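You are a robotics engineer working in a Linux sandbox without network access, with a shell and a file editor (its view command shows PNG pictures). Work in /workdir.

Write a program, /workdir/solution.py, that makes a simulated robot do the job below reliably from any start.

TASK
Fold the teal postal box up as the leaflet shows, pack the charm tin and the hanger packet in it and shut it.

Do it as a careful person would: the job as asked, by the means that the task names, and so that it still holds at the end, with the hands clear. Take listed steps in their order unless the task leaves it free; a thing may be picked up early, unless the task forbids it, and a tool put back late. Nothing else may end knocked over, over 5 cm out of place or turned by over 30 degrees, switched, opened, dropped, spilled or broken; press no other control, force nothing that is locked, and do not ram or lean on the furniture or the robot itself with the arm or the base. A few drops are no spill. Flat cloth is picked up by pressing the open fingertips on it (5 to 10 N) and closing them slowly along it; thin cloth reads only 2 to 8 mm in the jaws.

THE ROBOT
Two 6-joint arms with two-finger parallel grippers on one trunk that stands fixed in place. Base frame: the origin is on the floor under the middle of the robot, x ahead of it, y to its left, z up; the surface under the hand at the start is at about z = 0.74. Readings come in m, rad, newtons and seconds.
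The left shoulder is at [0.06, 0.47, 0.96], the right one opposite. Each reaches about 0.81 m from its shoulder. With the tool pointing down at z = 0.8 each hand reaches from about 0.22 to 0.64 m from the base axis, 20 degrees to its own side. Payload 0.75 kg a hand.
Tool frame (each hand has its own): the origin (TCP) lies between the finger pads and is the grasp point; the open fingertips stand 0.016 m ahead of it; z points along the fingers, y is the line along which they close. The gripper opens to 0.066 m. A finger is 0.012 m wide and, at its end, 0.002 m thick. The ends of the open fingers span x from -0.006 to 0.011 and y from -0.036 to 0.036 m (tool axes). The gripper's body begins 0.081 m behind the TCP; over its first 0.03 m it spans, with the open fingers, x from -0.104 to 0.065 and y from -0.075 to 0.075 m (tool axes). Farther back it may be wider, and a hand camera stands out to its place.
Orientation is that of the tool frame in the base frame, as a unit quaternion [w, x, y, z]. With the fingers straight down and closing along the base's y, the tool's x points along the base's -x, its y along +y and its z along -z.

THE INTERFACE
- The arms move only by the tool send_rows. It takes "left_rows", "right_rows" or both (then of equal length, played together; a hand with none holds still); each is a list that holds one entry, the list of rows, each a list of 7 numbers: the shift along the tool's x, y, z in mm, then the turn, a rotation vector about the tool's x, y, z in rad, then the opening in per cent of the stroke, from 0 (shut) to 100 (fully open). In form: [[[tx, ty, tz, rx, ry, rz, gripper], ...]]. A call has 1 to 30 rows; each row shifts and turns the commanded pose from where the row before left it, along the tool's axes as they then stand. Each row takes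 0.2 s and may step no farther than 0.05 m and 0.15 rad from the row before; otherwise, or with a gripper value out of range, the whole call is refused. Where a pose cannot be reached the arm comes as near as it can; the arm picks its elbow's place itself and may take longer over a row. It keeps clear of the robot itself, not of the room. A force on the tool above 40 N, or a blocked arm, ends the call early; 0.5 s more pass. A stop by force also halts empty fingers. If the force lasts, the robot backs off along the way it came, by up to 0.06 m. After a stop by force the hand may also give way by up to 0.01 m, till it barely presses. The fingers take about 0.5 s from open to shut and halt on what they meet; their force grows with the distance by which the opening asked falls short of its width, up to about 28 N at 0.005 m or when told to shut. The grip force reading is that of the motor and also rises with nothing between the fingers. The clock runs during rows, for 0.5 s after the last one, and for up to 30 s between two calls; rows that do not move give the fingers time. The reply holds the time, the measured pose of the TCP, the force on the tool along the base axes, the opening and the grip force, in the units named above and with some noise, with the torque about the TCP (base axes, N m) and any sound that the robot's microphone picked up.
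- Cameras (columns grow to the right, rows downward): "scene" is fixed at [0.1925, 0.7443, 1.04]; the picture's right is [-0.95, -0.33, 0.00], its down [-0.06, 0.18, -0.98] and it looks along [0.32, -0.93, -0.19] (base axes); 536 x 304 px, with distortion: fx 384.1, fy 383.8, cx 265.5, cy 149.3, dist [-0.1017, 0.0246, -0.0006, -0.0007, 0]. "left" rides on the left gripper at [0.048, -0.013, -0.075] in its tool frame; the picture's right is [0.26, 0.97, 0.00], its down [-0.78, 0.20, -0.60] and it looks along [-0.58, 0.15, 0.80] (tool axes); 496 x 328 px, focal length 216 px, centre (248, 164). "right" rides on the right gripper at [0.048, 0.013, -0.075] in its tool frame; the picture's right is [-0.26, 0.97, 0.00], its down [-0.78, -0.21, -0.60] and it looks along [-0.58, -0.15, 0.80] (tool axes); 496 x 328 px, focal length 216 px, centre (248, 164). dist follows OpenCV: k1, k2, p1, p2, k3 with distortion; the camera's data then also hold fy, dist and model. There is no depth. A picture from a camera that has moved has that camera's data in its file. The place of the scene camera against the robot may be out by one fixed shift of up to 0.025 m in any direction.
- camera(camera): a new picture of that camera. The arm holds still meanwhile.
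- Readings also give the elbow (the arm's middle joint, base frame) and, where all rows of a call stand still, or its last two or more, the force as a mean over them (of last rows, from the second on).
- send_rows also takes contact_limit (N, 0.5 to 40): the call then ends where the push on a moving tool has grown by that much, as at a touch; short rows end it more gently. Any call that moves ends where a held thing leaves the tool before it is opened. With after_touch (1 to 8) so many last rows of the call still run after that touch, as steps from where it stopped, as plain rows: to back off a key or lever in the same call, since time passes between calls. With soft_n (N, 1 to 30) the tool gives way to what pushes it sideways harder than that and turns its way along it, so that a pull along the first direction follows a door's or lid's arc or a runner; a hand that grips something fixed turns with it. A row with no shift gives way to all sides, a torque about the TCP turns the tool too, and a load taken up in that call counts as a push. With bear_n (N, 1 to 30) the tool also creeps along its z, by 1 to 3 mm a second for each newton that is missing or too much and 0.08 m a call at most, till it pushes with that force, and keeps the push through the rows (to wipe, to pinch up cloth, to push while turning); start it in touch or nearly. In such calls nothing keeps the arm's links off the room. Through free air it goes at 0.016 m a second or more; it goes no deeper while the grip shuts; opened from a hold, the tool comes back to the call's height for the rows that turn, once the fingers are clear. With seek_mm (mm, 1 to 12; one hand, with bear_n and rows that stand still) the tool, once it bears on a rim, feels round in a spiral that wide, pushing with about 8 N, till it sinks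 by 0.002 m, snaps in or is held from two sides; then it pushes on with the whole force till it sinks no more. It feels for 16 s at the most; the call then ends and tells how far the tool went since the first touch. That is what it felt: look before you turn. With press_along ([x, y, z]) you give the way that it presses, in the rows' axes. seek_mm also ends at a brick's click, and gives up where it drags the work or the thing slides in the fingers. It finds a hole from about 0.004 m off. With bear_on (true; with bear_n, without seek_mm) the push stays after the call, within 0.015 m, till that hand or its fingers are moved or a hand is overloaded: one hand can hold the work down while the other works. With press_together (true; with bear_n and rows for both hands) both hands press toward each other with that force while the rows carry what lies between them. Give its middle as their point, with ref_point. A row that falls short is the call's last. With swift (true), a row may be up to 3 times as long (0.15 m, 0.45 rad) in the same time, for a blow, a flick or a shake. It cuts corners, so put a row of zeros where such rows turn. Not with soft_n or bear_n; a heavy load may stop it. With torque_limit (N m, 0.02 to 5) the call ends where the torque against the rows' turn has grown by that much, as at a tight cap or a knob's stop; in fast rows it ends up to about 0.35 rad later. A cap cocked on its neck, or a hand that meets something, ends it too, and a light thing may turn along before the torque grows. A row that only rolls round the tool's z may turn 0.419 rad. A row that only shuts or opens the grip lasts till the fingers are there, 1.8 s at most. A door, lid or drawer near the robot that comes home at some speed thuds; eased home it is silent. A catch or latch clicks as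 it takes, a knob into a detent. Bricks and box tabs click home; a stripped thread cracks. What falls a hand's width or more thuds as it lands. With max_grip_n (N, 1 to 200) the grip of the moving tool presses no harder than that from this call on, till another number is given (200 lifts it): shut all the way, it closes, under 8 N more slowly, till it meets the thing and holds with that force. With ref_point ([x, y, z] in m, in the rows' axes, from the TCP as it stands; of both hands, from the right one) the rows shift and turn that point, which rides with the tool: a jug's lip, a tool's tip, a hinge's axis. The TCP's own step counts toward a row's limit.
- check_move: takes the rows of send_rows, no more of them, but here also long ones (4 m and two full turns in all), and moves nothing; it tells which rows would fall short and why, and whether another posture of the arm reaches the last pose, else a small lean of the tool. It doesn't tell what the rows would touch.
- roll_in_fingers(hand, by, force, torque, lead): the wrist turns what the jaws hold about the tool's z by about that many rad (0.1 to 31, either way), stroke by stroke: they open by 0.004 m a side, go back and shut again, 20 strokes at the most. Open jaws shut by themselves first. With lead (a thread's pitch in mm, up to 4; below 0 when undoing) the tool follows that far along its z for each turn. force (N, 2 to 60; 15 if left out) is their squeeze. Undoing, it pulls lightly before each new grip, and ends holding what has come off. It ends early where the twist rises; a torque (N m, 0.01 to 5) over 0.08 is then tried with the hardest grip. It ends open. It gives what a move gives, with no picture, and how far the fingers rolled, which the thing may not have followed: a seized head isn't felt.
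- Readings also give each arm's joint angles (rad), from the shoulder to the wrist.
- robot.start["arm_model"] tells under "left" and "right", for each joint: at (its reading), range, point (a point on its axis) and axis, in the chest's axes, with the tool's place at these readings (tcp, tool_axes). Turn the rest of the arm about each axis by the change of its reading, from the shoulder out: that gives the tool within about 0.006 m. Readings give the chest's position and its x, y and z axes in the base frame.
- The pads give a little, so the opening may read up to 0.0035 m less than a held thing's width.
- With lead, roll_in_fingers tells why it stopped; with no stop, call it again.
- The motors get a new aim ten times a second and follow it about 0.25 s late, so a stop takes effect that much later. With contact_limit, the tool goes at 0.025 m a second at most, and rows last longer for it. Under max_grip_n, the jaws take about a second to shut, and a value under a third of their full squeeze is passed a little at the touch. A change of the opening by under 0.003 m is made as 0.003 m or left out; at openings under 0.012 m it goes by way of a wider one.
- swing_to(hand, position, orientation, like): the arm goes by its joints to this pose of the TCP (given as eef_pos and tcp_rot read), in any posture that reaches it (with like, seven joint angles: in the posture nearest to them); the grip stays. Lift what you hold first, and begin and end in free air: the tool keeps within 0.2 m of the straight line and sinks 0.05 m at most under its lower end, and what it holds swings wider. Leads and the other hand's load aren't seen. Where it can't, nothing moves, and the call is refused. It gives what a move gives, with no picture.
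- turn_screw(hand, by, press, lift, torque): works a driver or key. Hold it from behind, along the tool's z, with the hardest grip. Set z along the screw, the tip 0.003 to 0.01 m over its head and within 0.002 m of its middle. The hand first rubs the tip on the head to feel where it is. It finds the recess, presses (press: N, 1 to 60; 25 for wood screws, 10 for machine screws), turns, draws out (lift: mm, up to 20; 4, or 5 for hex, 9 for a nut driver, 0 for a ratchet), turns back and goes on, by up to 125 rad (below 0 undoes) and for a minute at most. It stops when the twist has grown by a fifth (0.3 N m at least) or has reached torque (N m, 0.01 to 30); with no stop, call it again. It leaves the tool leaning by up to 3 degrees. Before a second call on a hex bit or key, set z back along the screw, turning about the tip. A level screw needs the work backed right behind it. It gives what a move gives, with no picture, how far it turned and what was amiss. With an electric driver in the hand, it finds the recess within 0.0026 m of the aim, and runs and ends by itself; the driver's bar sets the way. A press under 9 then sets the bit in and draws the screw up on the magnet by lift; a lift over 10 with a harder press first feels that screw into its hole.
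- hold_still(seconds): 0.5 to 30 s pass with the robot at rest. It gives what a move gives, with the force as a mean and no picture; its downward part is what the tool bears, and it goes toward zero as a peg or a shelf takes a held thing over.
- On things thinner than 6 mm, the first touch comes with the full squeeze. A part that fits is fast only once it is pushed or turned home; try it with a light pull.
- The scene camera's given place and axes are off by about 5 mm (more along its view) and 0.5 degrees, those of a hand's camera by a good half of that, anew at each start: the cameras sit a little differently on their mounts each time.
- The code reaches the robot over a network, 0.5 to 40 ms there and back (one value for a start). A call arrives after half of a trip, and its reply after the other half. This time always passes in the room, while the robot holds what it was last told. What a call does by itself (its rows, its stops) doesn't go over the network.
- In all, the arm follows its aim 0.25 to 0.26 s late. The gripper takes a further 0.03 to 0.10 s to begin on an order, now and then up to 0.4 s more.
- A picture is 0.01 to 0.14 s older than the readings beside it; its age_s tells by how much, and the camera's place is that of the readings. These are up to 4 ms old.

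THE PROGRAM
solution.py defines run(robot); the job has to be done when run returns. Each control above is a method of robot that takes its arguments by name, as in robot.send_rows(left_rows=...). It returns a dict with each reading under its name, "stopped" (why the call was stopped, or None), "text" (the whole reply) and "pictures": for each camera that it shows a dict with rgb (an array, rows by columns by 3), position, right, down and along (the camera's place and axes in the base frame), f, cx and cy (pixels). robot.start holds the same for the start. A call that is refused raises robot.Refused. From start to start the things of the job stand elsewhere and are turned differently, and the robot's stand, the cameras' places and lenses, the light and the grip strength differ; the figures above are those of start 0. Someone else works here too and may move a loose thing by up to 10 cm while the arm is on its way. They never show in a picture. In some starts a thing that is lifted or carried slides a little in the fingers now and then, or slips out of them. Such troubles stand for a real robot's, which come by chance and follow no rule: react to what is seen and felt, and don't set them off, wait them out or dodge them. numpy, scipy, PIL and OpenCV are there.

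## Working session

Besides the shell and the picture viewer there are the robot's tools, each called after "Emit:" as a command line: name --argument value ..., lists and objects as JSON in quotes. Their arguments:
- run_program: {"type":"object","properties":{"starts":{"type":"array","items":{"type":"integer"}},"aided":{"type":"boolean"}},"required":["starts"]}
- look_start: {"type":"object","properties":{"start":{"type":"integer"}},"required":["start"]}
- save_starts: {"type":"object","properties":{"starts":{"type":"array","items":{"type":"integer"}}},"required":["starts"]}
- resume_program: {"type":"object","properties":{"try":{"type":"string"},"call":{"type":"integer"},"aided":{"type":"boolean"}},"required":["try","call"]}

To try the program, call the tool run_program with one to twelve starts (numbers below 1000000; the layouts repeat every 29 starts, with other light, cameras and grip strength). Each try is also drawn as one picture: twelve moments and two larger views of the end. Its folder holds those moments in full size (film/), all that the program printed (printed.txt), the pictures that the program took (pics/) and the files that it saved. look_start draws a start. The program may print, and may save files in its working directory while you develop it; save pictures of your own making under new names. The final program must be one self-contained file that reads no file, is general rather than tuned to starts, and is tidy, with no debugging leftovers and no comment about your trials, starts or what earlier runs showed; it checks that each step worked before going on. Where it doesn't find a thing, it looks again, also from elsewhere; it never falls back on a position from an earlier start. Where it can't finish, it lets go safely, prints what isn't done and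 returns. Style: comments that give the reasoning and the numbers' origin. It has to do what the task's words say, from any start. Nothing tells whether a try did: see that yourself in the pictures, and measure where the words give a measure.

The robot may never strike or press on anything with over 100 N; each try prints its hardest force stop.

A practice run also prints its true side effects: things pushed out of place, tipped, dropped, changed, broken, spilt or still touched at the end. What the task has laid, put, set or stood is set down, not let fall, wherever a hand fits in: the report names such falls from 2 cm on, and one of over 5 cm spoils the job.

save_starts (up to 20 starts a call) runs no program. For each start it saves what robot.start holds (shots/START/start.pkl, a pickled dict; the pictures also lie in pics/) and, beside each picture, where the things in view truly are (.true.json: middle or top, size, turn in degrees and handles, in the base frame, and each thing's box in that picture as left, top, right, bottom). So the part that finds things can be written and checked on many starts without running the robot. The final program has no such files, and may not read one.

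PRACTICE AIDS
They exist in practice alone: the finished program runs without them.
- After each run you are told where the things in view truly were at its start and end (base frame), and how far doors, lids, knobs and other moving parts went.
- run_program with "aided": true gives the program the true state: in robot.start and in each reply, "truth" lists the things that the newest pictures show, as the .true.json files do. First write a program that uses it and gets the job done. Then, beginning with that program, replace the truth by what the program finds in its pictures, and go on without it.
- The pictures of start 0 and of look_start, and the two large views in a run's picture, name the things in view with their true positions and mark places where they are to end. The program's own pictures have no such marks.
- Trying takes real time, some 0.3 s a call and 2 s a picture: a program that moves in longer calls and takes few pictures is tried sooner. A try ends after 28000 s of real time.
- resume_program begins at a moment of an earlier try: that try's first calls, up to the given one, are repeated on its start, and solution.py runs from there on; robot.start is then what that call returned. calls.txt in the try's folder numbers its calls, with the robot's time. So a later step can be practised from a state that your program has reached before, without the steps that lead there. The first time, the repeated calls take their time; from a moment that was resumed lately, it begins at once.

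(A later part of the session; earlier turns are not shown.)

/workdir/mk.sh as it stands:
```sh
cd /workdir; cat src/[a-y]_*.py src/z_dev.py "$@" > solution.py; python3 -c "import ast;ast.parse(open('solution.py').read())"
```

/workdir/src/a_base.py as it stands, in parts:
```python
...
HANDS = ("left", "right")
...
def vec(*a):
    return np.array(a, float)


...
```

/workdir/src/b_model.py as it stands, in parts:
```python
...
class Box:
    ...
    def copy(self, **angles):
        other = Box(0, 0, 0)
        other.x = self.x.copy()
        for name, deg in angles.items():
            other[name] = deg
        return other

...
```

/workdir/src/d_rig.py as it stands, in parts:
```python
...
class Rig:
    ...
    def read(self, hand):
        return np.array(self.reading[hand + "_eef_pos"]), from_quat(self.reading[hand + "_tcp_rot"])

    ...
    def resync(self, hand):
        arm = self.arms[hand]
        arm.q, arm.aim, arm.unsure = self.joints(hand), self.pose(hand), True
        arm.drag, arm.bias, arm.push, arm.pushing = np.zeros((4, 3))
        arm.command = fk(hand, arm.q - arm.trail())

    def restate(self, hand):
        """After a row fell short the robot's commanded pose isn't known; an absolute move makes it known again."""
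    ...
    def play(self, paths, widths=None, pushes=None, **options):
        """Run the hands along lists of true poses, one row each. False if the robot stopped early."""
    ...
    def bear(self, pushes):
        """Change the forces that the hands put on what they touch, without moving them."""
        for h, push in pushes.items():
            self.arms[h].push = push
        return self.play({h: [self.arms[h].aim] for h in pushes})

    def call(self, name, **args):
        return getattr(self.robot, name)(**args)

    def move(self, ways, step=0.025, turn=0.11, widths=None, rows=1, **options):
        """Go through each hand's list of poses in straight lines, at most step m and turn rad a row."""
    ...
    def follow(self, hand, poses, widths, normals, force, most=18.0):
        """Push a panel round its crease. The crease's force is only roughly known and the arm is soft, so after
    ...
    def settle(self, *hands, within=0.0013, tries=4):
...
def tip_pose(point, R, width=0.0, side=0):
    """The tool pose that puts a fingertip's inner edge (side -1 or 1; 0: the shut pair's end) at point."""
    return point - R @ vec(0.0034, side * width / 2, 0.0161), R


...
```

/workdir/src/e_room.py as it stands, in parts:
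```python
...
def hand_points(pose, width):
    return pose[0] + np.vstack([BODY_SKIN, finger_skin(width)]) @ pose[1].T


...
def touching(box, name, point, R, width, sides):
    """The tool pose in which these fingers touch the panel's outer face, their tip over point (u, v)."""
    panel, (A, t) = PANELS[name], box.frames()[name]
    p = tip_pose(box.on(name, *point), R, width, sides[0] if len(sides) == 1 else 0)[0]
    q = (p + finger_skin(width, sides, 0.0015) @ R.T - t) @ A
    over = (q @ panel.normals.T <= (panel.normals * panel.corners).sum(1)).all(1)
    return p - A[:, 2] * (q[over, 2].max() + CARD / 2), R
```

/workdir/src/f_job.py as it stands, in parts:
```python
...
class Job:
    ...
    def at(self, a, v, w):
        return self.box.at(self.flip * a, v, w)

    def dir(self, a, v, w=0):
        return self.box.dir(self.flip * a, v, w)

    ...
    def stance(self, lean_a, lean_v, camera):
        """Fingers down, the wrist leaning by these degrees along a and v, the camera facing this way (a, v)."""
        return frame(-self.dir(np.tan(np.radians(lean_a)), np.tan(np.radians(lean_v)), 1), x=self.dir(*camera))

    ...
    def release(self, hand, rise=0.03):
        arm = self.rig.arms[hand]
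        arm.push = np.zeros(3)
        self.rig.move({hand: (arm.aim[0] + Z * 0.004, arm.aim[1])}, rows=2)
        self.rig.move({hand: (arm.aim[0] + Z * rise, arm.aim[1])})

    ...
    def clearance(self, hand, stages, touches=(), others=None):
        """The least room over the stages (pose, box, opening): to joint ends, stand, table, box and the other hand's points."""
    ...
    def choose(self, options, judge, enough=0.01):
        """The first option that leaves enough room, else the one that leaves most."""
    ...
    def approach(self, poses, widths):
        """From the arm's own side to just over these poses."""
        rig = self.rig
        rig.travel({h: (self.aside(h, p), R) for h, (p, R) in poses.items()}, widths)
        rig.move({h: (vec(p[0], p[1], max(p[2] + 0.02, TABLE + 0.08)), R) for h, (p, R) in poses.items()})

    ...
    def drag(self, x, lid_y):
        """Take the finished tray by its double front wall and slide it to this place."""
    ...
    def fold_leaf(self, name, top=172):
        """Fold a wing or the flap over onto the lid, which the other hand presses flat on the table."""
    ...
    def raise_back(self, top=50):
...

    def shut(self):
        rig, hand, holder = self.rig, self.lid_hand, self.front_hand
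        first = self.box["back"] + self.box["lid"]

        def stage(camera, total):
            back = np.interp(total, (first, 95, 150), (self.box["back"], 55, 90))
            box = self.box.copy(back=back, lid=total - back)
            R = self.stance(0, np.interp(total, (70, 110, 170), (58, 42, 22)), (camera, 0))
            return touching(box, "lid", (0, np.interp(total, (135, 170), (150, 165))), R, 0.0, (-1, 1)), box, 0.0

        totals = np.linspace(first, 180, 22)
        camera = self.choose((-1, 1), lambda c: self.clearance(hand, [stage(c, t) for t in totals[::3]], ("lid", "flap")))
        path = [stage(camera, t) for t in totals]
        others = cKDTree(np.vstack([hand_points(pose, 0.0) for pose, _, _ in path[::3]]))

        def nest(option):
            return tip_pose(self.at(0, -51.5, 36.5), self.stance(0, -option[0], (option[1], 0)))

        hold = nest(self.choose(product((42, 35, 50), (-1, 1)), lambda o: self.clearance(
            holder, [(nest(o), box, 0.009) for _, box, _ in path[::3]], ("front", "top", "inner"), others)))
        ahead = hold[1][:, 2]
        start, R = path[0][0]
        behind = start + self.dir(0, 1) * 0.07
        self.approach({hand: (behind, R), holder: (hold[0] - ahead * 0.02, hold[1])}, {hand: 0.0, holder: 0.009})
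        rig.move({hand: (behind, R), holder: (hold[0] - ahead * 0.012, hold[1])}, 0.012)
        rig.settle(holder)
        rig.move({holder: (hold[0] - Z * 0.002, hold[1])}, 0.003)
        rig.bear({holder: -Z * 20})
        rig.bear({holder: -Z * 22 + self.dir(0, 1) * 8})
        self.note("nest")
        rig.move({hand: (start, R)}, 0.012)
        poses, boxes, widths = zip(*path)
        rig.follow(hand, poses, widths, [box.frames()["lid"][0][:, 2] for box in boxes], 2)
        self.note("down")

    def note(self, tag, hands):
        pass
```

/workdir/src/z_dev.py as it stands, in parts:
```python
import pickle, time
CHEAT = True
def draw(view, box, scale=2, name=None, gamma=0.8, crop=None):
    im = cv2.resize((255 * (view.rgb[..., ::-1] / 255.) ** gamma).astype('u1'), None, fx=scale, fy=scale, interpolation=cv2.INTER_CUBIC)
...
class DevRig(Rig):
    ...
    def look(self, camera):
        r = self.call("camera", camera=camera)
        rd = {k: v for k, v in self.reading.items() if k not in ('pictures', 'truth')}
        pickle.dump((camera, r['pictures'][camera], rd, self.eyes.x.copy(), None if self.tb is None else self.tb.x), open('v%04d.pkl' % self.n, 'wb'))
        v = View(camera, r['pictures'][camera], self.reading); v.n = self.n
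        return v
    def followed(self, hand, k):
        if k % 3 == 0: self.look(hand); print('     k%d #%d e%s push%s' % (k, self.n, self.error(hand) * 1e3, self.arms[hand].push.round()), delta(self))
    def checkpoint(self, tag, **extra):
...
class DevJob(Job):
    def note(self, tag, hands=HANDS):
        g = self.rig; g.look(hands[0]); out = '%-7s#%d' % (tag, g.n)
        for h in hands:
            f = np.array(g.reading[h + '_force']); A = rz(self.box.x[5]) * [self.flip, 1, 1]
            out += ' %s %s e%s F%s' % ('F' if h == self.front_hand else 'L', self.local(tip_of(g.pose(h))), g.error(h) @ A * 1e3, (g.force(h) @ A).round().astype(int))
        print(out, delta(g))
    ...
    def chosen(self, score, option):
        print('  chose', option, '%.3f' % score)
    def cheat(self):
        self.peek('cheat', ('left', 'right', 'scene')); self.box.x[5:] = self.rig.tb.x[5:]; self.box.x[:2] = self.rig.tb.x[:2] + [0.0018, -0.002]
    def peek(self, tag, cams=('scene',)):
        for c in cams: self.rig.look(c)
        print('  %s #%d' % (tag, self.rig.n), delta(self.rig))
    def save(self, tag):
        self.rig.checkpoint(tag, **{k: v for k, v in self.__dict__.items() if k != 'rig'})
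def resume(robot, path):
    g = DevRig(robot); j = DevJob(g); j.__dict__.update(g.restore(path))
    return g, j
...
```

```bash
cd /workdir
cat > tmp/e.py <<'E'
def run(robot):
    g,j=resume(robot,'041_start10/ck_shifted.pkl')
    for h in HANDS: g.resync(h); g.restate(h)
    j.fold_leaf('wingL',140);j.cheat();j.save('wingL')
    j.drag(0.395,-0.06);j.cheat()
    j.fold_leaf('wingR',140);j.cheat();j.save('wingR')
    j.fold_leaf('flap',162);j.cheat();j.save('flap')
    j.raise_back();j.cheat();j.save('back')
    j.shut();j.save('down')
    h=j.lid_hand
    for f in (8,14,20):
        g.bear({h:-Z*f});j.note('f%d'%f,[h])
    g.call('hold_still',seconds=3)
    j.release(h,0.08);j.peek('free',('left','right','scene'))
E
sh mk.sh tmp/cal.py tmp/e.py
```

```text
(no output)
```

Emit:
resume_program --try "041_start10" --call 491 --aided true

```text
start 10: the program ran to its end; ended at 906 s after 247 calls; force stops 1, the hardest at 40 N; side effects: postal box roll is still touched; picture: runs/056_start10/film.png
truly, at the start (base frame, m): teal postal box middle [0.332, -0.012, 0.741], turned -106.0 degrees; charm tin middle [0.35, 0.272, 0.748], turned -37.0 degrees; teal postal box inside top [0.333, -0.012, 0.743], turned -106.0 degrees; hanger packet middle [0.331, -0.245, 0.748], turned -1.0 degrees; teal postal box left side middle [0.358, 0.081, 0.741], turned to 0.0 degrees (shut 90.0, open 0.0); teal postal box left front ear middle [0.285, 0.101, 0.741], turned to -0.0 degrees (shut 90.0, open 0.0); teal postal box right back ear middle [0.376, -0.124, 0.741], turned to 0.0 degrees (shut 90.0, open 0.0); teal postal box left back ear middle [0.428, 0.061, 0.741], turned to 0.0 degrees (shut 90.0, open 0.0); teal postal box right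 lid wing middle [0.448, -0.133, 0.741], turned to 0.0 degrees (shut 90.0, open 0.0); teal postal box front wall middle [0.261, 0.008, 0.741], turned to -0.0 degrees (shut 90.0, open 0.0); teal postal box right side middle [0.306, -0.104, 0.741], turned to 0.0 degrees (shut 90.0, open 0.0); teal postal box wall top middle [0.239, 0.014, 0.741], turned to -0.0 degrees (shut 90.0, open 0.0); teal postal box inner wall middle [0.217, 0.02, 0.741], turned to 0.0 degrees (shut 90.0, open 0.0); teal postal box back wall middle [0.403, -0.032, 0.741], turned to -0.0 degrees (shut 90.0, open 0.0); teal postal box lid middle [0.469, -0.05, 0.741], turned to -0.0 degrees (shut 90.0, open 0.0); teal postal box left lid wing middle [0.494, 0.032, 0.741], turned to 0.0 degrees (shut 90.0, open 0.0)
truly, at the end (base frame, m): teal postal box middle [0.397, 0.073, 0.741], turned -179.0 degrees; charm tin middle [0.35, 0.272, 0.748], turned -37.0 degrees; teal postal box inside top [0.397, 0.072, 0.743], turned -179.0 degrees; hanger packet middle [0.331, -0.245, 0.748], turned -1.0 degrees; teal postal box wall top middle [0.396, 0.124, 0.781], turned to 81.4 degrees (shut 90.0, open 0.0); teal postal box front wall middle [0.396, 0.128, 0.761], turned to 89.3 degrees (shut 90.0, open 0.0); teal postal box inner wall middle [0.396, 0.121, 0.762], turned to 97.5 degrees (shut 90.0, open 0.0); teal postal box lid flap middle [0.399, -0.018, 0.868], turned to 96.2 degrees (shut 90.0, open 0.0); teal postal box right side middle [0.321, 0.071, 0.761], turned to 91.9 degrees (shut 90.0, open 0.0); teal postal box lid middle [0.399, -0.019, 0.818], turned to 25.0 degrees (shut 90.0, open 0.0); teal postal box right lid wing middle [0.325, -0.009, 0.824], turned to 80.6 degrees (shut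 90.0, open 0.0); teal postal box right back ear middle [0.345, 0.021, 0.76], turned to 90.1 degrees (shut 90.0, open 0.0); teal postal box left lid wing middle [0.474, -0.005, 0.824], turned to 77.0 degrees (shut 90.0, open 0.0); teal postal box left back ear middle [0.453, 0.023, 0.761], turned to 88.4 degrees (shut 90.0, open 0.0); teal postal box back wall middle [0.399, 0.006, 0.756], turned to 49.4 degrees (shut 90.0, open 0.0); box leaflet middle [0.678, -0.029, 0.873], turned -93.0 degrees
truly, parts that move: teal postal box left side turns from 90 (shut) to 0 (open) degrees: 0 at the start, 0 to 90.3 on the way, 89 at the end; teal postal box left front ear turns from 90 (shut) to 0 (open) degrees: -0 at the start, -0 to 89.5 on the way, 89.5 at the end; teal postal box right back ear turns from 90 (shut) to 0 (open) degrees: 0 at the start, 0 to 116.5 on the way, 90.1 at the end; teal postal box left back ear turns from 90 (shut) to 0 (open) degrees: 0 at the start, 0 to 116.9 on the way, 88.4 at the end; teal postal box right lid wing turns from 90 (shut) to 0 (open) degrees: 0 at the start, 0 to 140.1 on the way, 80.6 at the end; teal postal box front wall turns from 90 (shut) to 0 (open) degrees: -0 at the start, -0 to 90.9 on the way, 89.3 at the end; teal postal box right side turns from 90 (shut) to 0 (open) degrees: 0 at the start, 0 to 92 on the way, 91.9 at the end; teal postal box wall top turns from 90 (shut) to 0 (open) degrees: -0 at the start, -0 to 81.6 on the way, 81.4 at the end
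2), 35, 0, 90) 0.002
under  #611 L [ 26.7 194.2  27.9] e[-1.3 -1.5  0.1] F[0 1 1] 
held   #618 F [-28.9 140.5   6.6] e[-0.9 -1.5  1.2] F[  4   7 -32] L [ 28.8 194.8  27.7] e[ 0.8 -1.  -0.2] F[-2  2  2] (0.397 0.067 179) flap=12 tilt9
     k0 #620 e[3.7 3.1 2.1] push[0. 3. 7.] (0.395 0.068 180) flap=16 tilt9
     k3 #624 e[3.  5.7 2.8] push[0. 5. 5.] flap=50 tilt9
     k6 #628 e[ 1.6 -0.4 -2. ] push[0. 3. 1.] flap=52 tilt9
     k9 #634 e[ 2.3 -3.  -2.2] push[0. 3. 0.] flap=66 tilt9
     k12 #639 e[2.1 0.1 1.1] push[ 0.  5. -2.] flap=94 tilt9
     k15 #643 e[ 0.3  0.  -0.7] push[ 0.  5. -4.] flap=118 tilt9
     k18 #647 e[0.  1.8 2. ] push[ 0.  3. -5.] flap=140 tilt9
leaf   #650 F [-28.  138.9   6.6] e[-0.  -3.1  1.2] F[  5  10 -34] L [ 26.6 162.6  14.6] e[-1.4 -1.4  0.5] F[ 1 -2 -7] flap=158 tilt9
  cheat #658 (0.393 0.070 -179) flap=96 
CHECKPOINT flap call 658
  chose -1 0.020
  chose ((0, 5), 25, 0, 180) 0.009
     k0 #671 e[0.1 1.9 2.5] push[-0.  0.  2.] 
     k3 #675 e[ 0.2 -0.5 -0.7] push[-0.  0.  1.] back=9 lid=24 
     k6 #679 e[1.  0.  0.5] push[-0.  2.  1.] back=17 lid=44 
     k9 #683 e[ 0.7 -0.2  0.6] push[-0.  2.  0.] back=32 lid=48 
  cheat #691 (0.390 0.075 -179) back=19 lid=24 
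CHECKPOINT back call 691
  chose -1 0.012
  chose (50, 1) 0.003
nest   #699 F [  2.6 -51.1  38.4] e[2.6 0.4 3.9] F[  1  11 -27] L [ -1.3 209.8  45.2] e[-1.3 -0.6  0.4] F[ 1  0 -1] (0.393 0.070 -180) front=91 
     k0 #702 e[-0.9  2.8  2.5] push[-0.  1.  1.] back=22 
     k3 #706 e[-1.9  0.3 -1.3] push[-0.  1.  0.] back=34 lid=32 
     k6 #710 e[ 0.1 -2.  -1.6] push[-0.  1.  0.] back=44 lid=41 
     k9 #714 e[-4.6  3.5  2.4] push[-0.  4. -1.] back=63 lid=44 
     k12 #718 e[-4.8  3.6  1.1] push[-0.  3. -2.] back=80 bearR=89 
     k15 #724 e[-2.3 -0.3  4.9] push[ -0.  11. -14.] back=92 bearR=116 bearL=117 wingL=77 tilt2
  #725 ['stopped in row 2 (right hand): the force on the tool passed its limit at 40 N (the readings are from after the stop); the commanded pose is now the me']
down   #726 F [  5.7 -54.2  39.5] e[ 5.7 -2.7  5. ] F[  2  14 -31] L [ 0.6 14.9 82.2] e[0. 0. 0.] F[0 0 0] (0.397 0.073 -179) bearR=115 wingR=82 bearL=115 tilt1
CHECKPOINT down call 726
f8     #728 L [ 0.9 16.8 80.5] e[ 0.3  1.9 -1.7] F[ 1 -2 -8] bearR=108 bearL=108 
f14    #730 L [ 0.5 21.5 76.7] e[-0.1  6.6 -5.5] F[  4  -8 -15] lid=45 bearR=102 bearL=102 
f20    #732 L [ 0.6 22.5 75.4] e[ 0.   7.7 -6.8] F[  4  -8 -21] bearR=100 bearL=100 
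  free #738 front=89 back=49 lid=25 bearR=90 bearL=88
```

```bash
cd /workdir
python3 - <<'E'
import re
p='/workdir/src/z_dev.py';s=open(p).read()
s=s.replace("CHEAT = True","CHEAT = True\nLOUD = [1]")
s=s.replace("        if k % 3 == 0: self.look(hand)","        if k % 3 == 0 and LOUD[0]: self.look(hand)")
s=s.replace("        g = self.rig; g.look(hands[0])","        if not LOUD[0]: return\n        g = self.rig; g.look(hands[0])")
s=s.replace("        print('  chose', option, '%.3f' % score)","        if LOUD[0] or score < 0: print('  chose', option, '%.3f' % score)")
open(p,'w').write(s)
E
cat > tmp/e.py <<'E'
def run(robot):
    LOUD[0]=0
    g,j=resume(robot,'041_start10/ck_shifted.pkl')
    for h in HANDS: g.resync(h); g.restate(h)
    j.fold_leaf('wingL',157);j.cheat();j.save('wingL')
    j.drag(0.395,-0.06);j.cheat()
    j.fold_leaf('wingR',155);j.cheat();j.save('wingR')
    j.fold_leaf('flap',165);j.cheat();j.save('flap')
    j.raise_back();j.cheat();j.save('back')
    LOUD[0]=1
    j.shut();j.save('down')
    h=j.lid_hand
    for f in (8,20):
        g.bear({h:-Z*f});j.note('f%d'%f,[h])
    g.bear({h:-Z*20+j.dir(0,-1)*8});j.note('fwd',[h])
    g.call('hold_still',seconds=3)
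    j.release(h,0.08);j.peek('free',('left','right','scene'))
E
sh mk.sh tmp/cal.py tmp/e.py
```

```text
(no output)
```

Emit:
resume_program --try "041_start10" --call 491 --aided true

```text
start 10: the program ran to its end; ended at 917 s after 217 calls; force stops 0; side effects: postal box roll is still touched; picture: runs/057_start10/film.png
truly, at the start (base frame, m): teal postal box middle [0.332, -0.012, 0.741], turned -106.0 degrees; charm tin middle [0.35, 0.272, 0.748], turned -37.0 degrees; teal postal box inside top [0.333, -0.012, 0.743], turned -106.0 degrees; hanger packet middle [0.331, -0.245, 0.748], turned -1.0 degrees; teal postal box left side middle [0.358, 0.081, 0.741], turned to 0.0 degrees (shut 90.0, open 0.0); teal postal box left front ear middle [0.285, 0.101, 0.741], turned to -0.0 degrees (shut 90.0, open 0.0); teal postal box right back ear middle [0.376, -0.124, 0.741], turned to 0.0 degrees (shut 90.0, open 0.0); teal postal box left back ear middle [0.428, 0.061, 0.741], turned to 0.0 degrees (shut 90.0, open 0.0); teal postal box right lid wing middle [0.448, -0.133, 0.741], turned to 0.0 degrees (shut 90.0, open 0.0); teal postal box front wall middle [0.261, 0.008, 0.741], turned to -0.0 degrees (shut 90.0, open 0.0); teal postal box right side middle [0.306, -0.104, 0.741], turned to 0.0 degrees (shut 90.0, open 0.0); teal postal box wall top middle [0.239, 0.014, 0.741], turned to -0.0 degrees (shut 90.0, open 0.0); teal postal box inner wall middle [0.217, 0.02, 0.741], turned to 0.0 degrees (shut 90.0, open 0.0); teal postal box back wall middle [0.403, -0.032, 0.741], turned to -0.0 degrees (shut 90.0, open 0.0); teal postal box lid middle [0.469, -0.05, 0.741], turned to -0.0 degrees (shut 90.0, open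 0.0); teal postal box left lid wing middle [0.494, 0.032, 0.741], turned to 0.0 degrees (shut 90.0, open 0.0)
truly, at the end (base frame, m): teal postal box middle [0.392, 0.068, 0.741], turned -179.0 degrees; charm tin middle [0.35, 0.272, 0.748], turned -37.0 degrees; teal postal box inside top [0.392, 0.067, 0.743], turned -179.0 degrees; hanger packet middle [0.331, -0.245, 0.748], turned -1.0 degrees; teal postal box wall top middle [0.391, 0.119, 0.78], turned to 94.0 degrees (shut 90.0, open 0.0); teal postal box front wall middle [0.391, 0.122, 0.761], turned to 90.7 degrees (shut 90.0, open 0.0); teal postal box inner wall middle [0.391, 0.116, 0.761], turned to 86.0 degrees (shut 90.0, open 0.0); teal postal box lid flap middle [0.393, 0.032, 0.86], turned to 98.7 degrees (shut 90.0, open 0.0); teal postal box right side middle [0.317, 0.067, 0.761], turned to 91.9 degrees (shut 90.0, open 0.0); teal postal box lid middle [0.394, 0.004, 0.819], turned to 55.0 degrees (shut 90.0, open 0.0); teal postal box right lid wing middle [0.322, 0.016, 0.818], turned to 89.5 degrees (shut 90.0, open 0.0); teal postal box right back ear middle [0.34, 0.017, 0.76], turned to 90.1 degrees (shut 90.0, open 0.0); teal postal box left back ear middle [0.448, 0.018, 0.761], turned to 88.4 degrees (shut 90.0, open 0.0); teal postal box back wall middle [0.394, 0.002, 0.757], turned to 51.5 degrees (shut 90.0, open 0.0); box leaflet middle [0.678, -0.029, 0.873], turned -94.0 degrees
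truly, parts that move: teal postal box left side turns from 90 (shut) to 0 (open) degrees: 0 at the start, 0 to 90.3 on the way, 90.2 at the end; teal postal box left front ear turns from 90 (shut) to 0 (open) degrees: -0 at the start, -0 to 89.5 on the way, 89.5 at the end; teal postal box right back ear turns from 90 (shut) to 0 (open) degrees: 0 at the start, 0 to 107.7 on the way, 90.1 at the end; teal postal box left back ear turns from 90 (shut) to 0 (open) degrees: 0 at the start, 0 to 107.6 on the way, 88.4 at the end; teal postal box right lid wing turns from 90 (shut) to 0 (open) degrees: 0 at the start, 0 to 150.8 on the way, 89.5 at the end; teal postal box front wall turns from 90 (shut) to 0 (open) degrees: -0 at the start, -0 to 90.8 on the way, 90.7 at the end; teal postal box right side turns from 90 (shut) to 0 (open) degrees: 0 at the start, 0 to 92 on the way, 91.9 at the end; teal postal box wall top turns from 90 (shut) to 0 (open) degrees: -0 at the start, -0 to 94 on the way, 94 at the end
  cheat #533 (0.359 0.067 -177) wingL=101 
CHECKPOINT wingL call 533
  cheat #544 (0.394 0.061 -180) 
  cheat #585 (0.398 0.064 179) wingR=90 
CHECKPOINT wingR call 585
  cheat #627 (0.393 0.070 -178) flap=99 
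CHECKPOINT flap call 627
  cheat #655 (0.389 0.074 -178) back=21 lid=22 
CHECKPOINT back call 655
  chose -1 0.013
  chose (50, 1) 0.004
nest   #663 F [  3.1 -50.6  38.6] e[3.1 0.9 4.1] F[  0  10 -27] L [ -2.5 208.3  45.5] e[-2.5 -1.8 -0.3] F[1 1 0] (0.392 0.069 -179) front=91 
     k0 #666 e[-2.1  2.9  0.5] push[-0.  1.  1.] back=24 
     k3 #670 e[-2.1  0.1 -2.8] push[-0.  0.  0.] back=36 lid=28 
     k6 #674 e[-0.3 -2.  -3. ] push[-0.  0.  0.] back=48 lid=35 
     k9 #678 e[-1.3  0.4 -0.4] push[-0.  1. -0.] back=66 lid=38 
     k12 #682 e[ 1.9 -1.3  0.1] push[-0.  1. -0.] back=82 bearR=89 
     k15 #686 e[ 3.8 -3.1 -0.1] push[-0.  0. -0.] back=91 lid=51 bearL=90 
     k18 #690 e[ 4.1 -2.7  0.6] push[-0.  1. -2.] lid=71 
     k21 #695 e[-1.9  1.   0.3] push[-0. -0. -1.] top=94 inner=86 lid=90 
down   #696 F [  3.1 -49.4  38.5] e[3.1 2.1 4. ] F[ -1   8 -25] L [ -1.9 -18.8  43. ] e[-1.9 -1.1  0.3] F[ 1  0 -1] 
CHECKPOINT down call 696
f8     #698 L [ -2.1 -17.8  38. ] e[-2.1 -0.1 -4.7] F[-2  3 -4] back=89 lid=95 
f20    #700 L [ -2.1 -17.8  37.7] e[-2.1 -0.1 -5. ] F[ -2   4 -16] 
fwd    #702 L [ -2.  -19.4  37.8] e[-2.  -1.7 -4.9] F[ -4  -1 -14] back=91 lid=94 flap=102 
  free #708 back=52 lid=55 flap=99 bearL=88
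```

```bash
cd /workdir
python3 - <<'E'
p='/workdir/src/f_job.py';s=open(p).read()
a=s.index("    def shut(self):");b=s.index("    def note(self, tag, hands):")
new='''    def shut(self):
        rig, hand, holder = self.rig, self.lid_hand, self.front_hand
        first, flap = self.box["back"] + self.box["lid"], self.box["flap"]

        def stage(camera, total):
            back = np.interp(total, (first, 95, 135), (self.box["back"], 58, 90))
            box = self.box.copy(back=back, lid=total - back, flap=np.interp(total, (148, 158, 168, 180), (flap, 106, 104, 90)))
            R = self.stance(0, np.interp(total, (70, 110, 160), (58, 42, 25)), (camera, 0))
            return touching(box, "lid", (0, np.interp(total, (70, 110), (150, 158))), R, 0.0, (-1, 1)), box, 0.0

        def push(totals, force):
            poses, boxes, widths = zip(*(stage(camera, t) for t in totals))
            return rig.follow(hand, poses, widths, [box.frames()["lid"][0][:, 2] for box in boxes], force)

        totals = np.linspace(first, 148, 17)
        camera = self.choose((-1, 1), lambda c: self.clearance(hand, [stage(c, t) for t in np.linspace(first, 180, 7)], ("lid", "flap")))
        path = [stage(camera, t) for t in totals]
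        others = cKDTree(np.vstack([hand_points(pose, 0.0) for pose, _, _ in path[::3]]))

        def nest(option):
            return tip_pose(self.at(0, -51.5, 36.5), self.stance(0, -option[0], (option[1], 0)))

        hold = nest(self.choose(product((50, 42), (-1, 1)), lambda o: self.clearance(
            holder, [(nest(o), box, 0.009) for _, box, _ in path[::4]], ("front", "top", "inner"), others)))
        ahead = hold[1][:, 2]
        start, R = path[0][0]
        behind = start + self.dir(0, 1) * 0.07
        self.approach({hand: (behind, R), holder: (hold[0] - ahead * 0.02, hold[1])}, {hand: 0.0, holder: 0.009})
        rig.move({hand: (behind, R), holder: (hold[0] - ahead * 0.012, hold[1])}, 0.012)
        rig.settle(holder)
        rig.move({holder: (hold[0] - Z * 0.002, hold[1])}, 0.003)
        rig.bear({holder: -Z * 20})
        rig.bear({holder: -Z * 22 + self.dir(0, 1) * 6})
        self.note("nest")
        rig.move({hand: (start, R)}, 0.012)
        push(totals, 2)
        self.note("half")
        self.save('half')

        def tuck(total):
            box = stage(camera, total)[1]
            return touching(box, "flap", (0, np.interp(total, (158, 168), (214, 203))), hold[1], 0.0, (-1, 1))

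        rig.bear({holder: np.zeros(3)})
        over = tuck(148)[0] - stage(camera, 148)[1].frames()["flap"][0][:, 2] * 0.008
        rig.move({holder: [(hold[0] - ahead * 0.015, hold[1]), tip_pose(self.at(0, -80, 65), hold[1]),
                           (over + self.dir(0, -1) * 0.02, hold[1]), (over, hold[1])]}, 0.012, widths={holder: 0.0})
        rig.settle(holder, tries=2)
        self.note("over")
        for part in np.split(np.linspace(148, 168, 20), 5):
            frames = [stage(camera, t)[1].frames() for t in part]
            rig.play({hand: [stage(camera, t)[0] for t in part], holder: [tuck(t) for t in part]},
                     pushes={hand: [f["lid"][0][:, 2] * 3 + self.dir(0, -1) for f in frames], holder: [f["flap"][0][:, 2] * 4 for f in frames]})
            self.note("tuck", [holder, hand])
        rig.arms[holder].push = np.zeros(3)
        rig.move({holder: (rig.arms[holder].aim[0] - ahead * 0.03, hold[1])}, 0.006)
        self.note("off", [holder, hand])
        push(np.linspace(170, 182, 4), 5)
        self.note("down")

'''
s=s[:a]+new+s[b:]
open(p,'w').write(s)
E
cat > tmp/e.py <<'E'
def run(robot):
    LOUD[0]=0
    g,j=resume(robot,'057_start10/ck_wingR.pkl')
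    j.fold_leaf('flap',120);j.cheat();j.save('flap')
    j.raise_back();j.cheat();j.save('back')
    LOUD[0]=1
    j.shut();j.save('down')
    h=j.lid_hand
    g.bear({h:-Z*12+j.dir(0,-1)*4});j.note('fwd',[h])
    g.call('hold_still',seconds=3)
    j.release(h,0.08);j.peek('free',('left','right','scene'))
    g.call('hold_still',seconds=20);j.peek('later',('left','right','scene'))
E
sh mk.sh tmp/cal.py tmp/e.py
```

```text
(no output)
```

Emit:
resume_program --try "057_start10" --call 585 --aided true

```text
start 10: the program ran to its end; ended at 943 s after 144 calls; force stops 0; side effects: postal box flap is still touched; picture: runs/058_start10/film.png
truly, at the start (base frame, m): teal postal box middle [0.332, -0.012, 0.741], turned -106.0 degrees; charm tin middle [0.35, 0.272, 0.748], turned -37.0 degrees; teal postal box inside top [0.333, -0.012, 0.743], turned -106.0 degrees; hanger packet middle [0.331, -0.245, 0.748], turned -1.0 degrees; teal postal box left side middle [0.358, 0.081, 0.741], turned to 0.0 degrees (shut 90.0, open 0.0); teal postal box left front ear middle [0.285, 0.101, 0.741], turned to -0.0 degrees (shut 90.0, open 0.0); teal postal box right back ear middle [0.376, -0.124, 0.741], turned to 0.0 degrees (shut 90.0, open 0.0); teal postal box left back ear middle [0.428, 0.061, 0.741], turned to 0.0 degrees (shut 90.0, open 0.0); teal postal box right lid wing middle [0.448, -0.133, 0.741], turned to 0.0 degrees (shut 90.0, open 0.0); teal postal box front wall middle [0.261, 0.008, 0.741], turned to -0.0 degrees (shut 90.0, open 0.0); teal postal box right side middle [0.306, -0.104, 0.741], turned to 0.0 degrees (shut 90.0, open 0.0); teal postal box wall top middle [0.239, 0.014, 0.741], turned to -0.0 degrees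 (shut 90.0, open 0.0); teal postal box inner wall middle [0.217, 0.02, 0.741], turned to 0.0 degrees (shut 90.0, open 0.0); teal postal box back wall middle [0.403, -0.032, 0.741], turned to -0.0 degrees (shut 90.0, open 0.0); teal postal box lid middle [0.469, -0.05, 0.741], turned to -0.0 degrees (shut 90.0, open 0.0); teal postal box left lid wing middle [0.494, 0.032, 0.741], turned to 0.0 degrees (shut 90.0, open 0.0)
truly, at the end (base frame, m): teal postal box middle [0.389, 0.135, 0.741], turned 180.0 degrees; charm tin middle [0.35, 0.272, 0.748], turned -37.0 degrees; teal postal box inside top [0.389, 0.133, 0.743], turned 180.0 degrees; hanger packet middle [0.331, -0.245, 0.748], turned -1.0 degrees; teal postal box lid flap middle [0.388, 0.099, 0.879], turned to 11.1 degrees (shut 90.0, open 0.0); teal postal box wall top middle [0.389, 0.186, 0.781], turned to 81.9 degrees (shut 90.0, open 0.0); teal postal box inner wall middle [0.389, 0.182, 0.762], turned to 96.9 degrees (shut 90.0, open 0.0); teal postal box lid middle [0.388, 0.075, 0.82], turned to 53.9 degrees (shut 90.0, open 0.0); teal postal box front wall middle [0.389, 0.189, 0.761], turned to 89.3 degrees (shut 90.0, open 0.0); teal postal box right side middle [0.313, 0.136, 0.761], turned to 91.9 degrees (shut 90.0, open 0.0); teal postal box right lid wing middle [0.316, 0.089, 0.818], turned to 89.5 degrees (shut 90.0, open 0.0); teal postal box left side middle [0.465, 0.134, 0.761], turned to 90.3 degrees (shut 90.0, open 0.0); teal postal box right back ear middle [0.335, 0.085, 0.76], turned to 89.9 degrees (shut 90.0, open 0.0); teal postal box back wall middle [0.388, 0.07, 0.758], turned to 55.2 degrees (shut 90.0, open 0.0); teal postal box left back ear middle [0.442, 0.083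, 0.761], turned to 88.3 degrees (shut 90.0, open 0.0); box leaflet middle [0.678, -0.029, 0.873], turned -94.0 degrees
truly, parts that move: teal postal box left side turns from 90 (shut) to 0 (open) degrees: 0 at the start, 0 to 90.3 on the way, 90.3 at the end; teal postal box left front ear turns from 90 (shut) to 0 (open) degrees: -0 at the start, -0 to 89.5 on the way, 89.5 at the end; teal postal box right back ear turns from 90 (shut) to 0 (open) degrees: 0 at the start, 0 to 90.6 on the way, 89.9 at the end; teal postal box left back ear turns from 90 (shut) to 0 (open) degrees: 0 at the start, 0 to 90.5 on the way, 88.3 at the end; teal postal box right lid wing turns from 90 (shut) to 0 (open) degrees: 0 at the start, 0 to 150.8 on the way, 89.5 at the end; teal postal box front wall turns from 90 (shut) to 0 (open) degrees: -0 at the start, -0 to 90.6 on the way, 89.3 at the end; teal postal box right side turns from 90 (shut) to 0 (open) degrees: 0 at the start, 0 to 92 on the way, 91.9 at the end; teal postal box wall top turns from 90 (shut) to 0 (open) degrees: -0 at the start, -0 to 81.9 on the way, 81.9 at the end
  cheat #630 (0.393 0.070 -179) flap=66 
CHECKPOINT flap call 630
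  cheat #658 (0.390 0.075 -179) back=22 lid=21 
CHECKPOINT back call 658
  chose -1 0.020
  chose (50, 1) 0.010
nest   #666 F [  2.2 -52.3  37.2] e[ 2.2 -0.8  2.7] F[  1   9 -27] L [ -2.2 208.1  46.7] e[-2.2 -1.2 -0.4] F[1 1 0] (0.392 0.069 180) 
     k0 #669 e[-1.9  2.5  0.9] push[-0.  1.  1.] back=25 
     k3 #673 e[-1.7  0.  -1.9] push[-0.  1.  0.] back=38 lid=28 
     k6 #677 e[-0.6 -1.1 -1.6] push[-0.  0.  0.] back=50 lid=36 
     k9 #681 e[-2.8  2.   0.6] push[-0.  2. -0.] back=70 lid=37 
     k12 #685 e[ 1.8 -1.9  0.2] push[-0.  1. -1.] back=86 bearR=89 
     k15 #689 e[ 1.  -1.2 -2.6] push[-0.  2. -3.] back=91 lid=56 bearL=90 
half   #691 F [  1.8 -51.7  37.3] e[ 1.8 -0.2  2.8] F[  1   9 -26] L [ 1.1  1.4 75.2] e[ 1.1  1.5 -0.8] F[ 0 -2 -2] lid=61 
CHECKPOINT half call 691
over   #695 F [  0.1 -53.8  86.9] e[ 0.  -0.2 -0.9] F[-1 -1  1] L [-0.3 -0.1 75.4] e[-0.4 -0.1 -0.6] F[ 0  0 -1] 
tuck   #697 F [ -2.8 -46.8  70.2] e[-2.9  0.7 -0.7] F[ 1  3 -3] L [-4.7 -5.  72.1] e[-4.8 -3.  -0.8] F[ 0 -1 -1] (0.387 0.073 -179) lid=64 flap=74 
tuck   #699 F [ -0.2 -44.4  60.1] e[-0.3  0.3 -0.1] F[ 0  3 -1] L [-2.3 -5.8 67.2] e[-2.4 -1.6 -1.5] F[-1  0 -1] (0.389 0.070 -179) lid=70 flap=80 
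tuck   #701 F [  2.1 -41.9  56.8] e[2.1 0.6 3.2] F[ 1  6 -4] L [ 0.3 -6.1 65.4] e[0.3 0.  1. ] F[ 0 -3 -4] (0.391 0.068 -179) lid=71 flap=82 
tuck   #703 F [  3.9 -41.8  56.7] e[3.9 1.7 5.5] F[ 0  5 -5] L [ 2.  -6.6 65.5] e[2.  1.1 5.4] F[ 3 -8 -9] (0.393 0.068 -179) 
tuck   #705 F [  4.8 -43.1  55.9] e[4.8 1.4 7.2] F[ 1  7 -8] L [ 3.  -7.3 65.5] e[2.9 1.5 9.7] F[  6 -13 -14] 
off    #707 F [  1.3 -68.6  66.8] e[ 1.3 -1.  -1.1] F[-1 -1  2] L [ -3.  -10.9  56.6] e[-3.1 -2.   0.8] F[ 1 -2 -4] (0.388 0.070 -179) lid=79 flap=60 
     k0 #709 e[-3.5  1.6 -0.6] push[-0.  1. -5.] lid=82 flap=49 
     k3 #716 e[-2.1  3.2  5.5] push[  0.  -1. -15.] (0.389 0.072 -179) lid=87 flap=-2 
down   #717 F [  0.5 -69.1  67.2] e[ 0.5 -1.5 -0.7] F[0 1 0] L [ -2.1 -14.   46.2] e[-2.1 -3.2  5.5] F[  2  -2 -19] 
CHECKPOINT down call 717
fwd    #719 L [ -1.7 -14.8  45.5] e[-1.7 -4.   4.8] F[  0  -3 -14] flap=-16 
  free #725 (0.389 0.135 179) back=56 lid=54 flap=11 bearL=88 
  later #729
```

```bash
cd /workdir
cd tmp; python3 vv.py 58 666 695 699 703 -c 2 -s 1.5 -m
```

```text
(no output)
```

View /workdir/tmp/m.png

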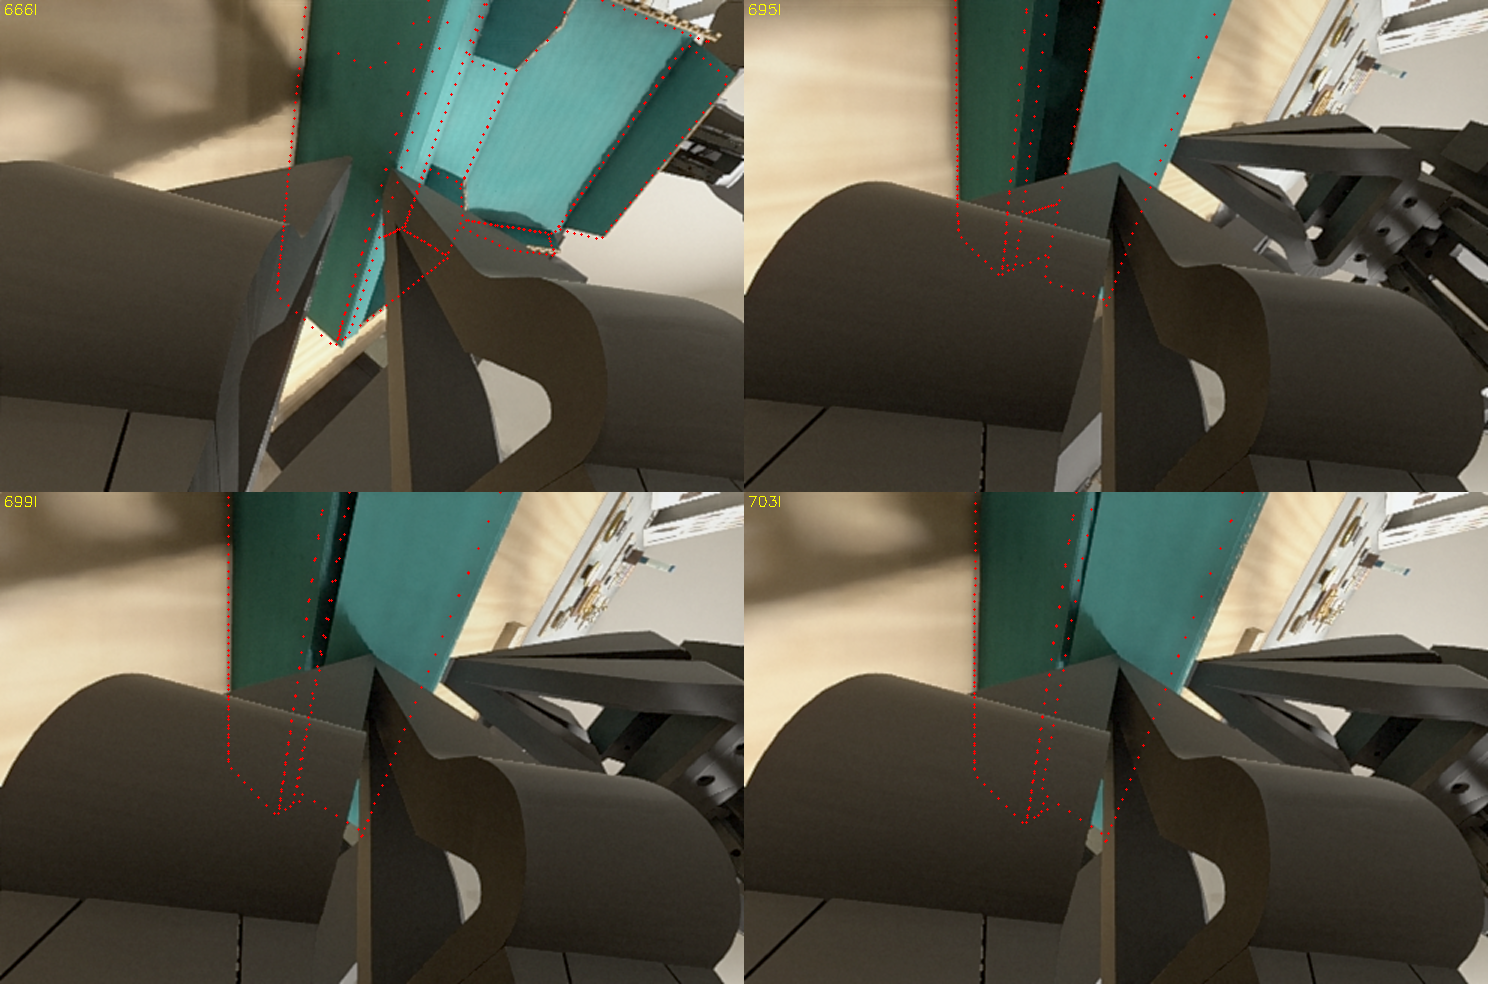

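```bash
cd /workdir; sed -i 's/ + \[0.0018, -0.002\]//' src/z_dev.py; python3 - <<'E'
p='/workdir/src/f_job.py';s=open(p).read()
a=s.index("    def shut(self):");b=s.index("    def note(self, tag, hands):")
new='''    def shut(self):
        rig, hand, holder = self.rig, self.lid_hand, self.front_hand
        first = self.box["back"] + self.box["lid"]

        def stage(camera, total, flap=self.box["flap"]):
            back = np.interp(total, (first, 95, 135), (self.box["back"], 58, 90))
            box = self.box.copy(back=back, lid=total - back, flap=flap)
            R = self.stance(0, np.interp(total, (70, 110, 160), (58, 46, 30)), (camera, 0))
            return touching(box, "lid", (0, np.interp(total, (60, 100), (150, 143))), R, 0.0, (-1, 1)), box, 0.0

        def push(totals, force):
            poses, boxes, widths = zip(*(stage(camera, t) for t in totals))
            return rig.follow(hand, poses, widths, [box.frames()["lid"][0][:, 2] for box in boxes], force)

        totals = np.linspace(first, 146, 17)
        camera = self.choose((-1, 1), lambda c: self.clearance(hand, [stage(c, t) for t in np.linspace(first, 180, 7)], ("lid", "flap")))
        path = [stage(camera, t) for t in totals]
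        others = cKDTree(np.vstack([hand_points(pose, 0.0) for pose, _, _ in path[::3]]))

        def nest(option):
            return tip_pose(self.at(0, -54.5, 38), self.stance(0, -option[0], (option[1], 0)))

        hold = nest(self.choose(product((45, 50), (-1, 1)), lambda o: self.clearance(
            holder, [(nest(o), box, 0.011) for _, box, _ in path[::4]], ("front", "top", "inner"), others)))
        R = hold[1]
        start = path[0][0]
        behind = start[0] + self.dir(0, 1) * 0.07, start[1]
        self.approach({hand: behind, holder: hold}, {hand: 0.0, holder: 0.011})
        rig.move({hand: behind, holder: (hold[0] + Z * 0.012, R)}, 0.012)
        rig.settle(holder)
        rig.move({holder: (hold[0] - Z * 0.003, R)}, 0.003)
        rig.bear({holder: -Z * 16})
        rig.bear({holder: -Z * 18 + self.dir(0, 1) * 4})
        self.note("nest")
        rig.move({hand: start}, 0.012)
        push(totals, 2)
        self.note("half")

        def tuck(total, flap):
            return touching(stage(camera, total, flap)[1], "flap", (0, 211), R, 0.0, (-1, 1))

        def together(totals, flaps):
            ways, pushes = {hand: [], holder: []}, {hand: [], holder: []}
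            for total, flap in np.broadcast(totals, flaps):
                pose, box, _ = stage(camera, total, flap)
                frames, force = box.frames(), np.interp(flap, (self.box["flap"], 105), (1, 7))
                ways[hand].append(pose)
                ways[holder].append(tuck(total, flap))
                pushes[hand].append(frames["lid"][0][:, 2] * (3 + force / 2) - self.dir(0, 1) * force / 2)
                pushes[holder].append(frames["flap"][0] @ vec(0, -1, force))
            rig.play(ways, pushes=pushes)
            self.note("tuck", [holder, hand])

        rig.bear({holder: np.zeros(3)})
        over = tuck(146, self.box["flap"])[0] - path[-1][1].frames()["flap"][0][:, 2] * 0.01
        rig.move({holder: [(hold[0] - R[:, 2] * 0.015, R), tip_pose(self.at(0, -80, 65), R),
                           (over + self.dir(0, -1) * 0.02, R), (over, R)]}, 0.012, widths={holder: 0.0})
        rig.settle(holder, tries=2)
        self.note("over")
        self.save('over')
        for part in np.split(np.linspace(self.box["flap"], 110, 12), 2):
            together(146, part)
        for part in np.split(np.linspace(146, 166, 12), 2):
            together(part, np.interp(part, (146, 166), (110, 107)))
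        rig.arms[holder].push = np.zeros(3)
        rig.arms[hand].push = -Z * 8 - self.dir(0, 1) * 2
        rig.move({holder: (rig.arms[holder].aim[0] - R[:, 2] * 0.03, R), hand: stage(camera, 170)[0]}, 0.005)
        self.note("off", [holder, hand])
        push(np.linspace(172, 184, 4), 7)
        self.note("down")

'''
s=s[:a]+new+s[b:]
open(p,'w').write(s)
E
cat > tmp/e.py <<'E'
def run(robot):
    g,j=resume(robot,'058_start10/ck_back.pkl')
    j.cheat()
    j.shut();j.save('down')
    h=j.lid_hand
    g.bear({h:-Z*15+j.dir(0,-1)*4});j.note('fwd',[h])
    g.call('hold_still',seconds=3)
    j.release(h,0.08);j.peek('free',('left','right','scene'))
    g.call('hold_still',seconds=20);j.peek('later',('left','right','scene'))
E
sh mk.sh tmp/cal.py tmp/e.py
```

```text
(no output)
```

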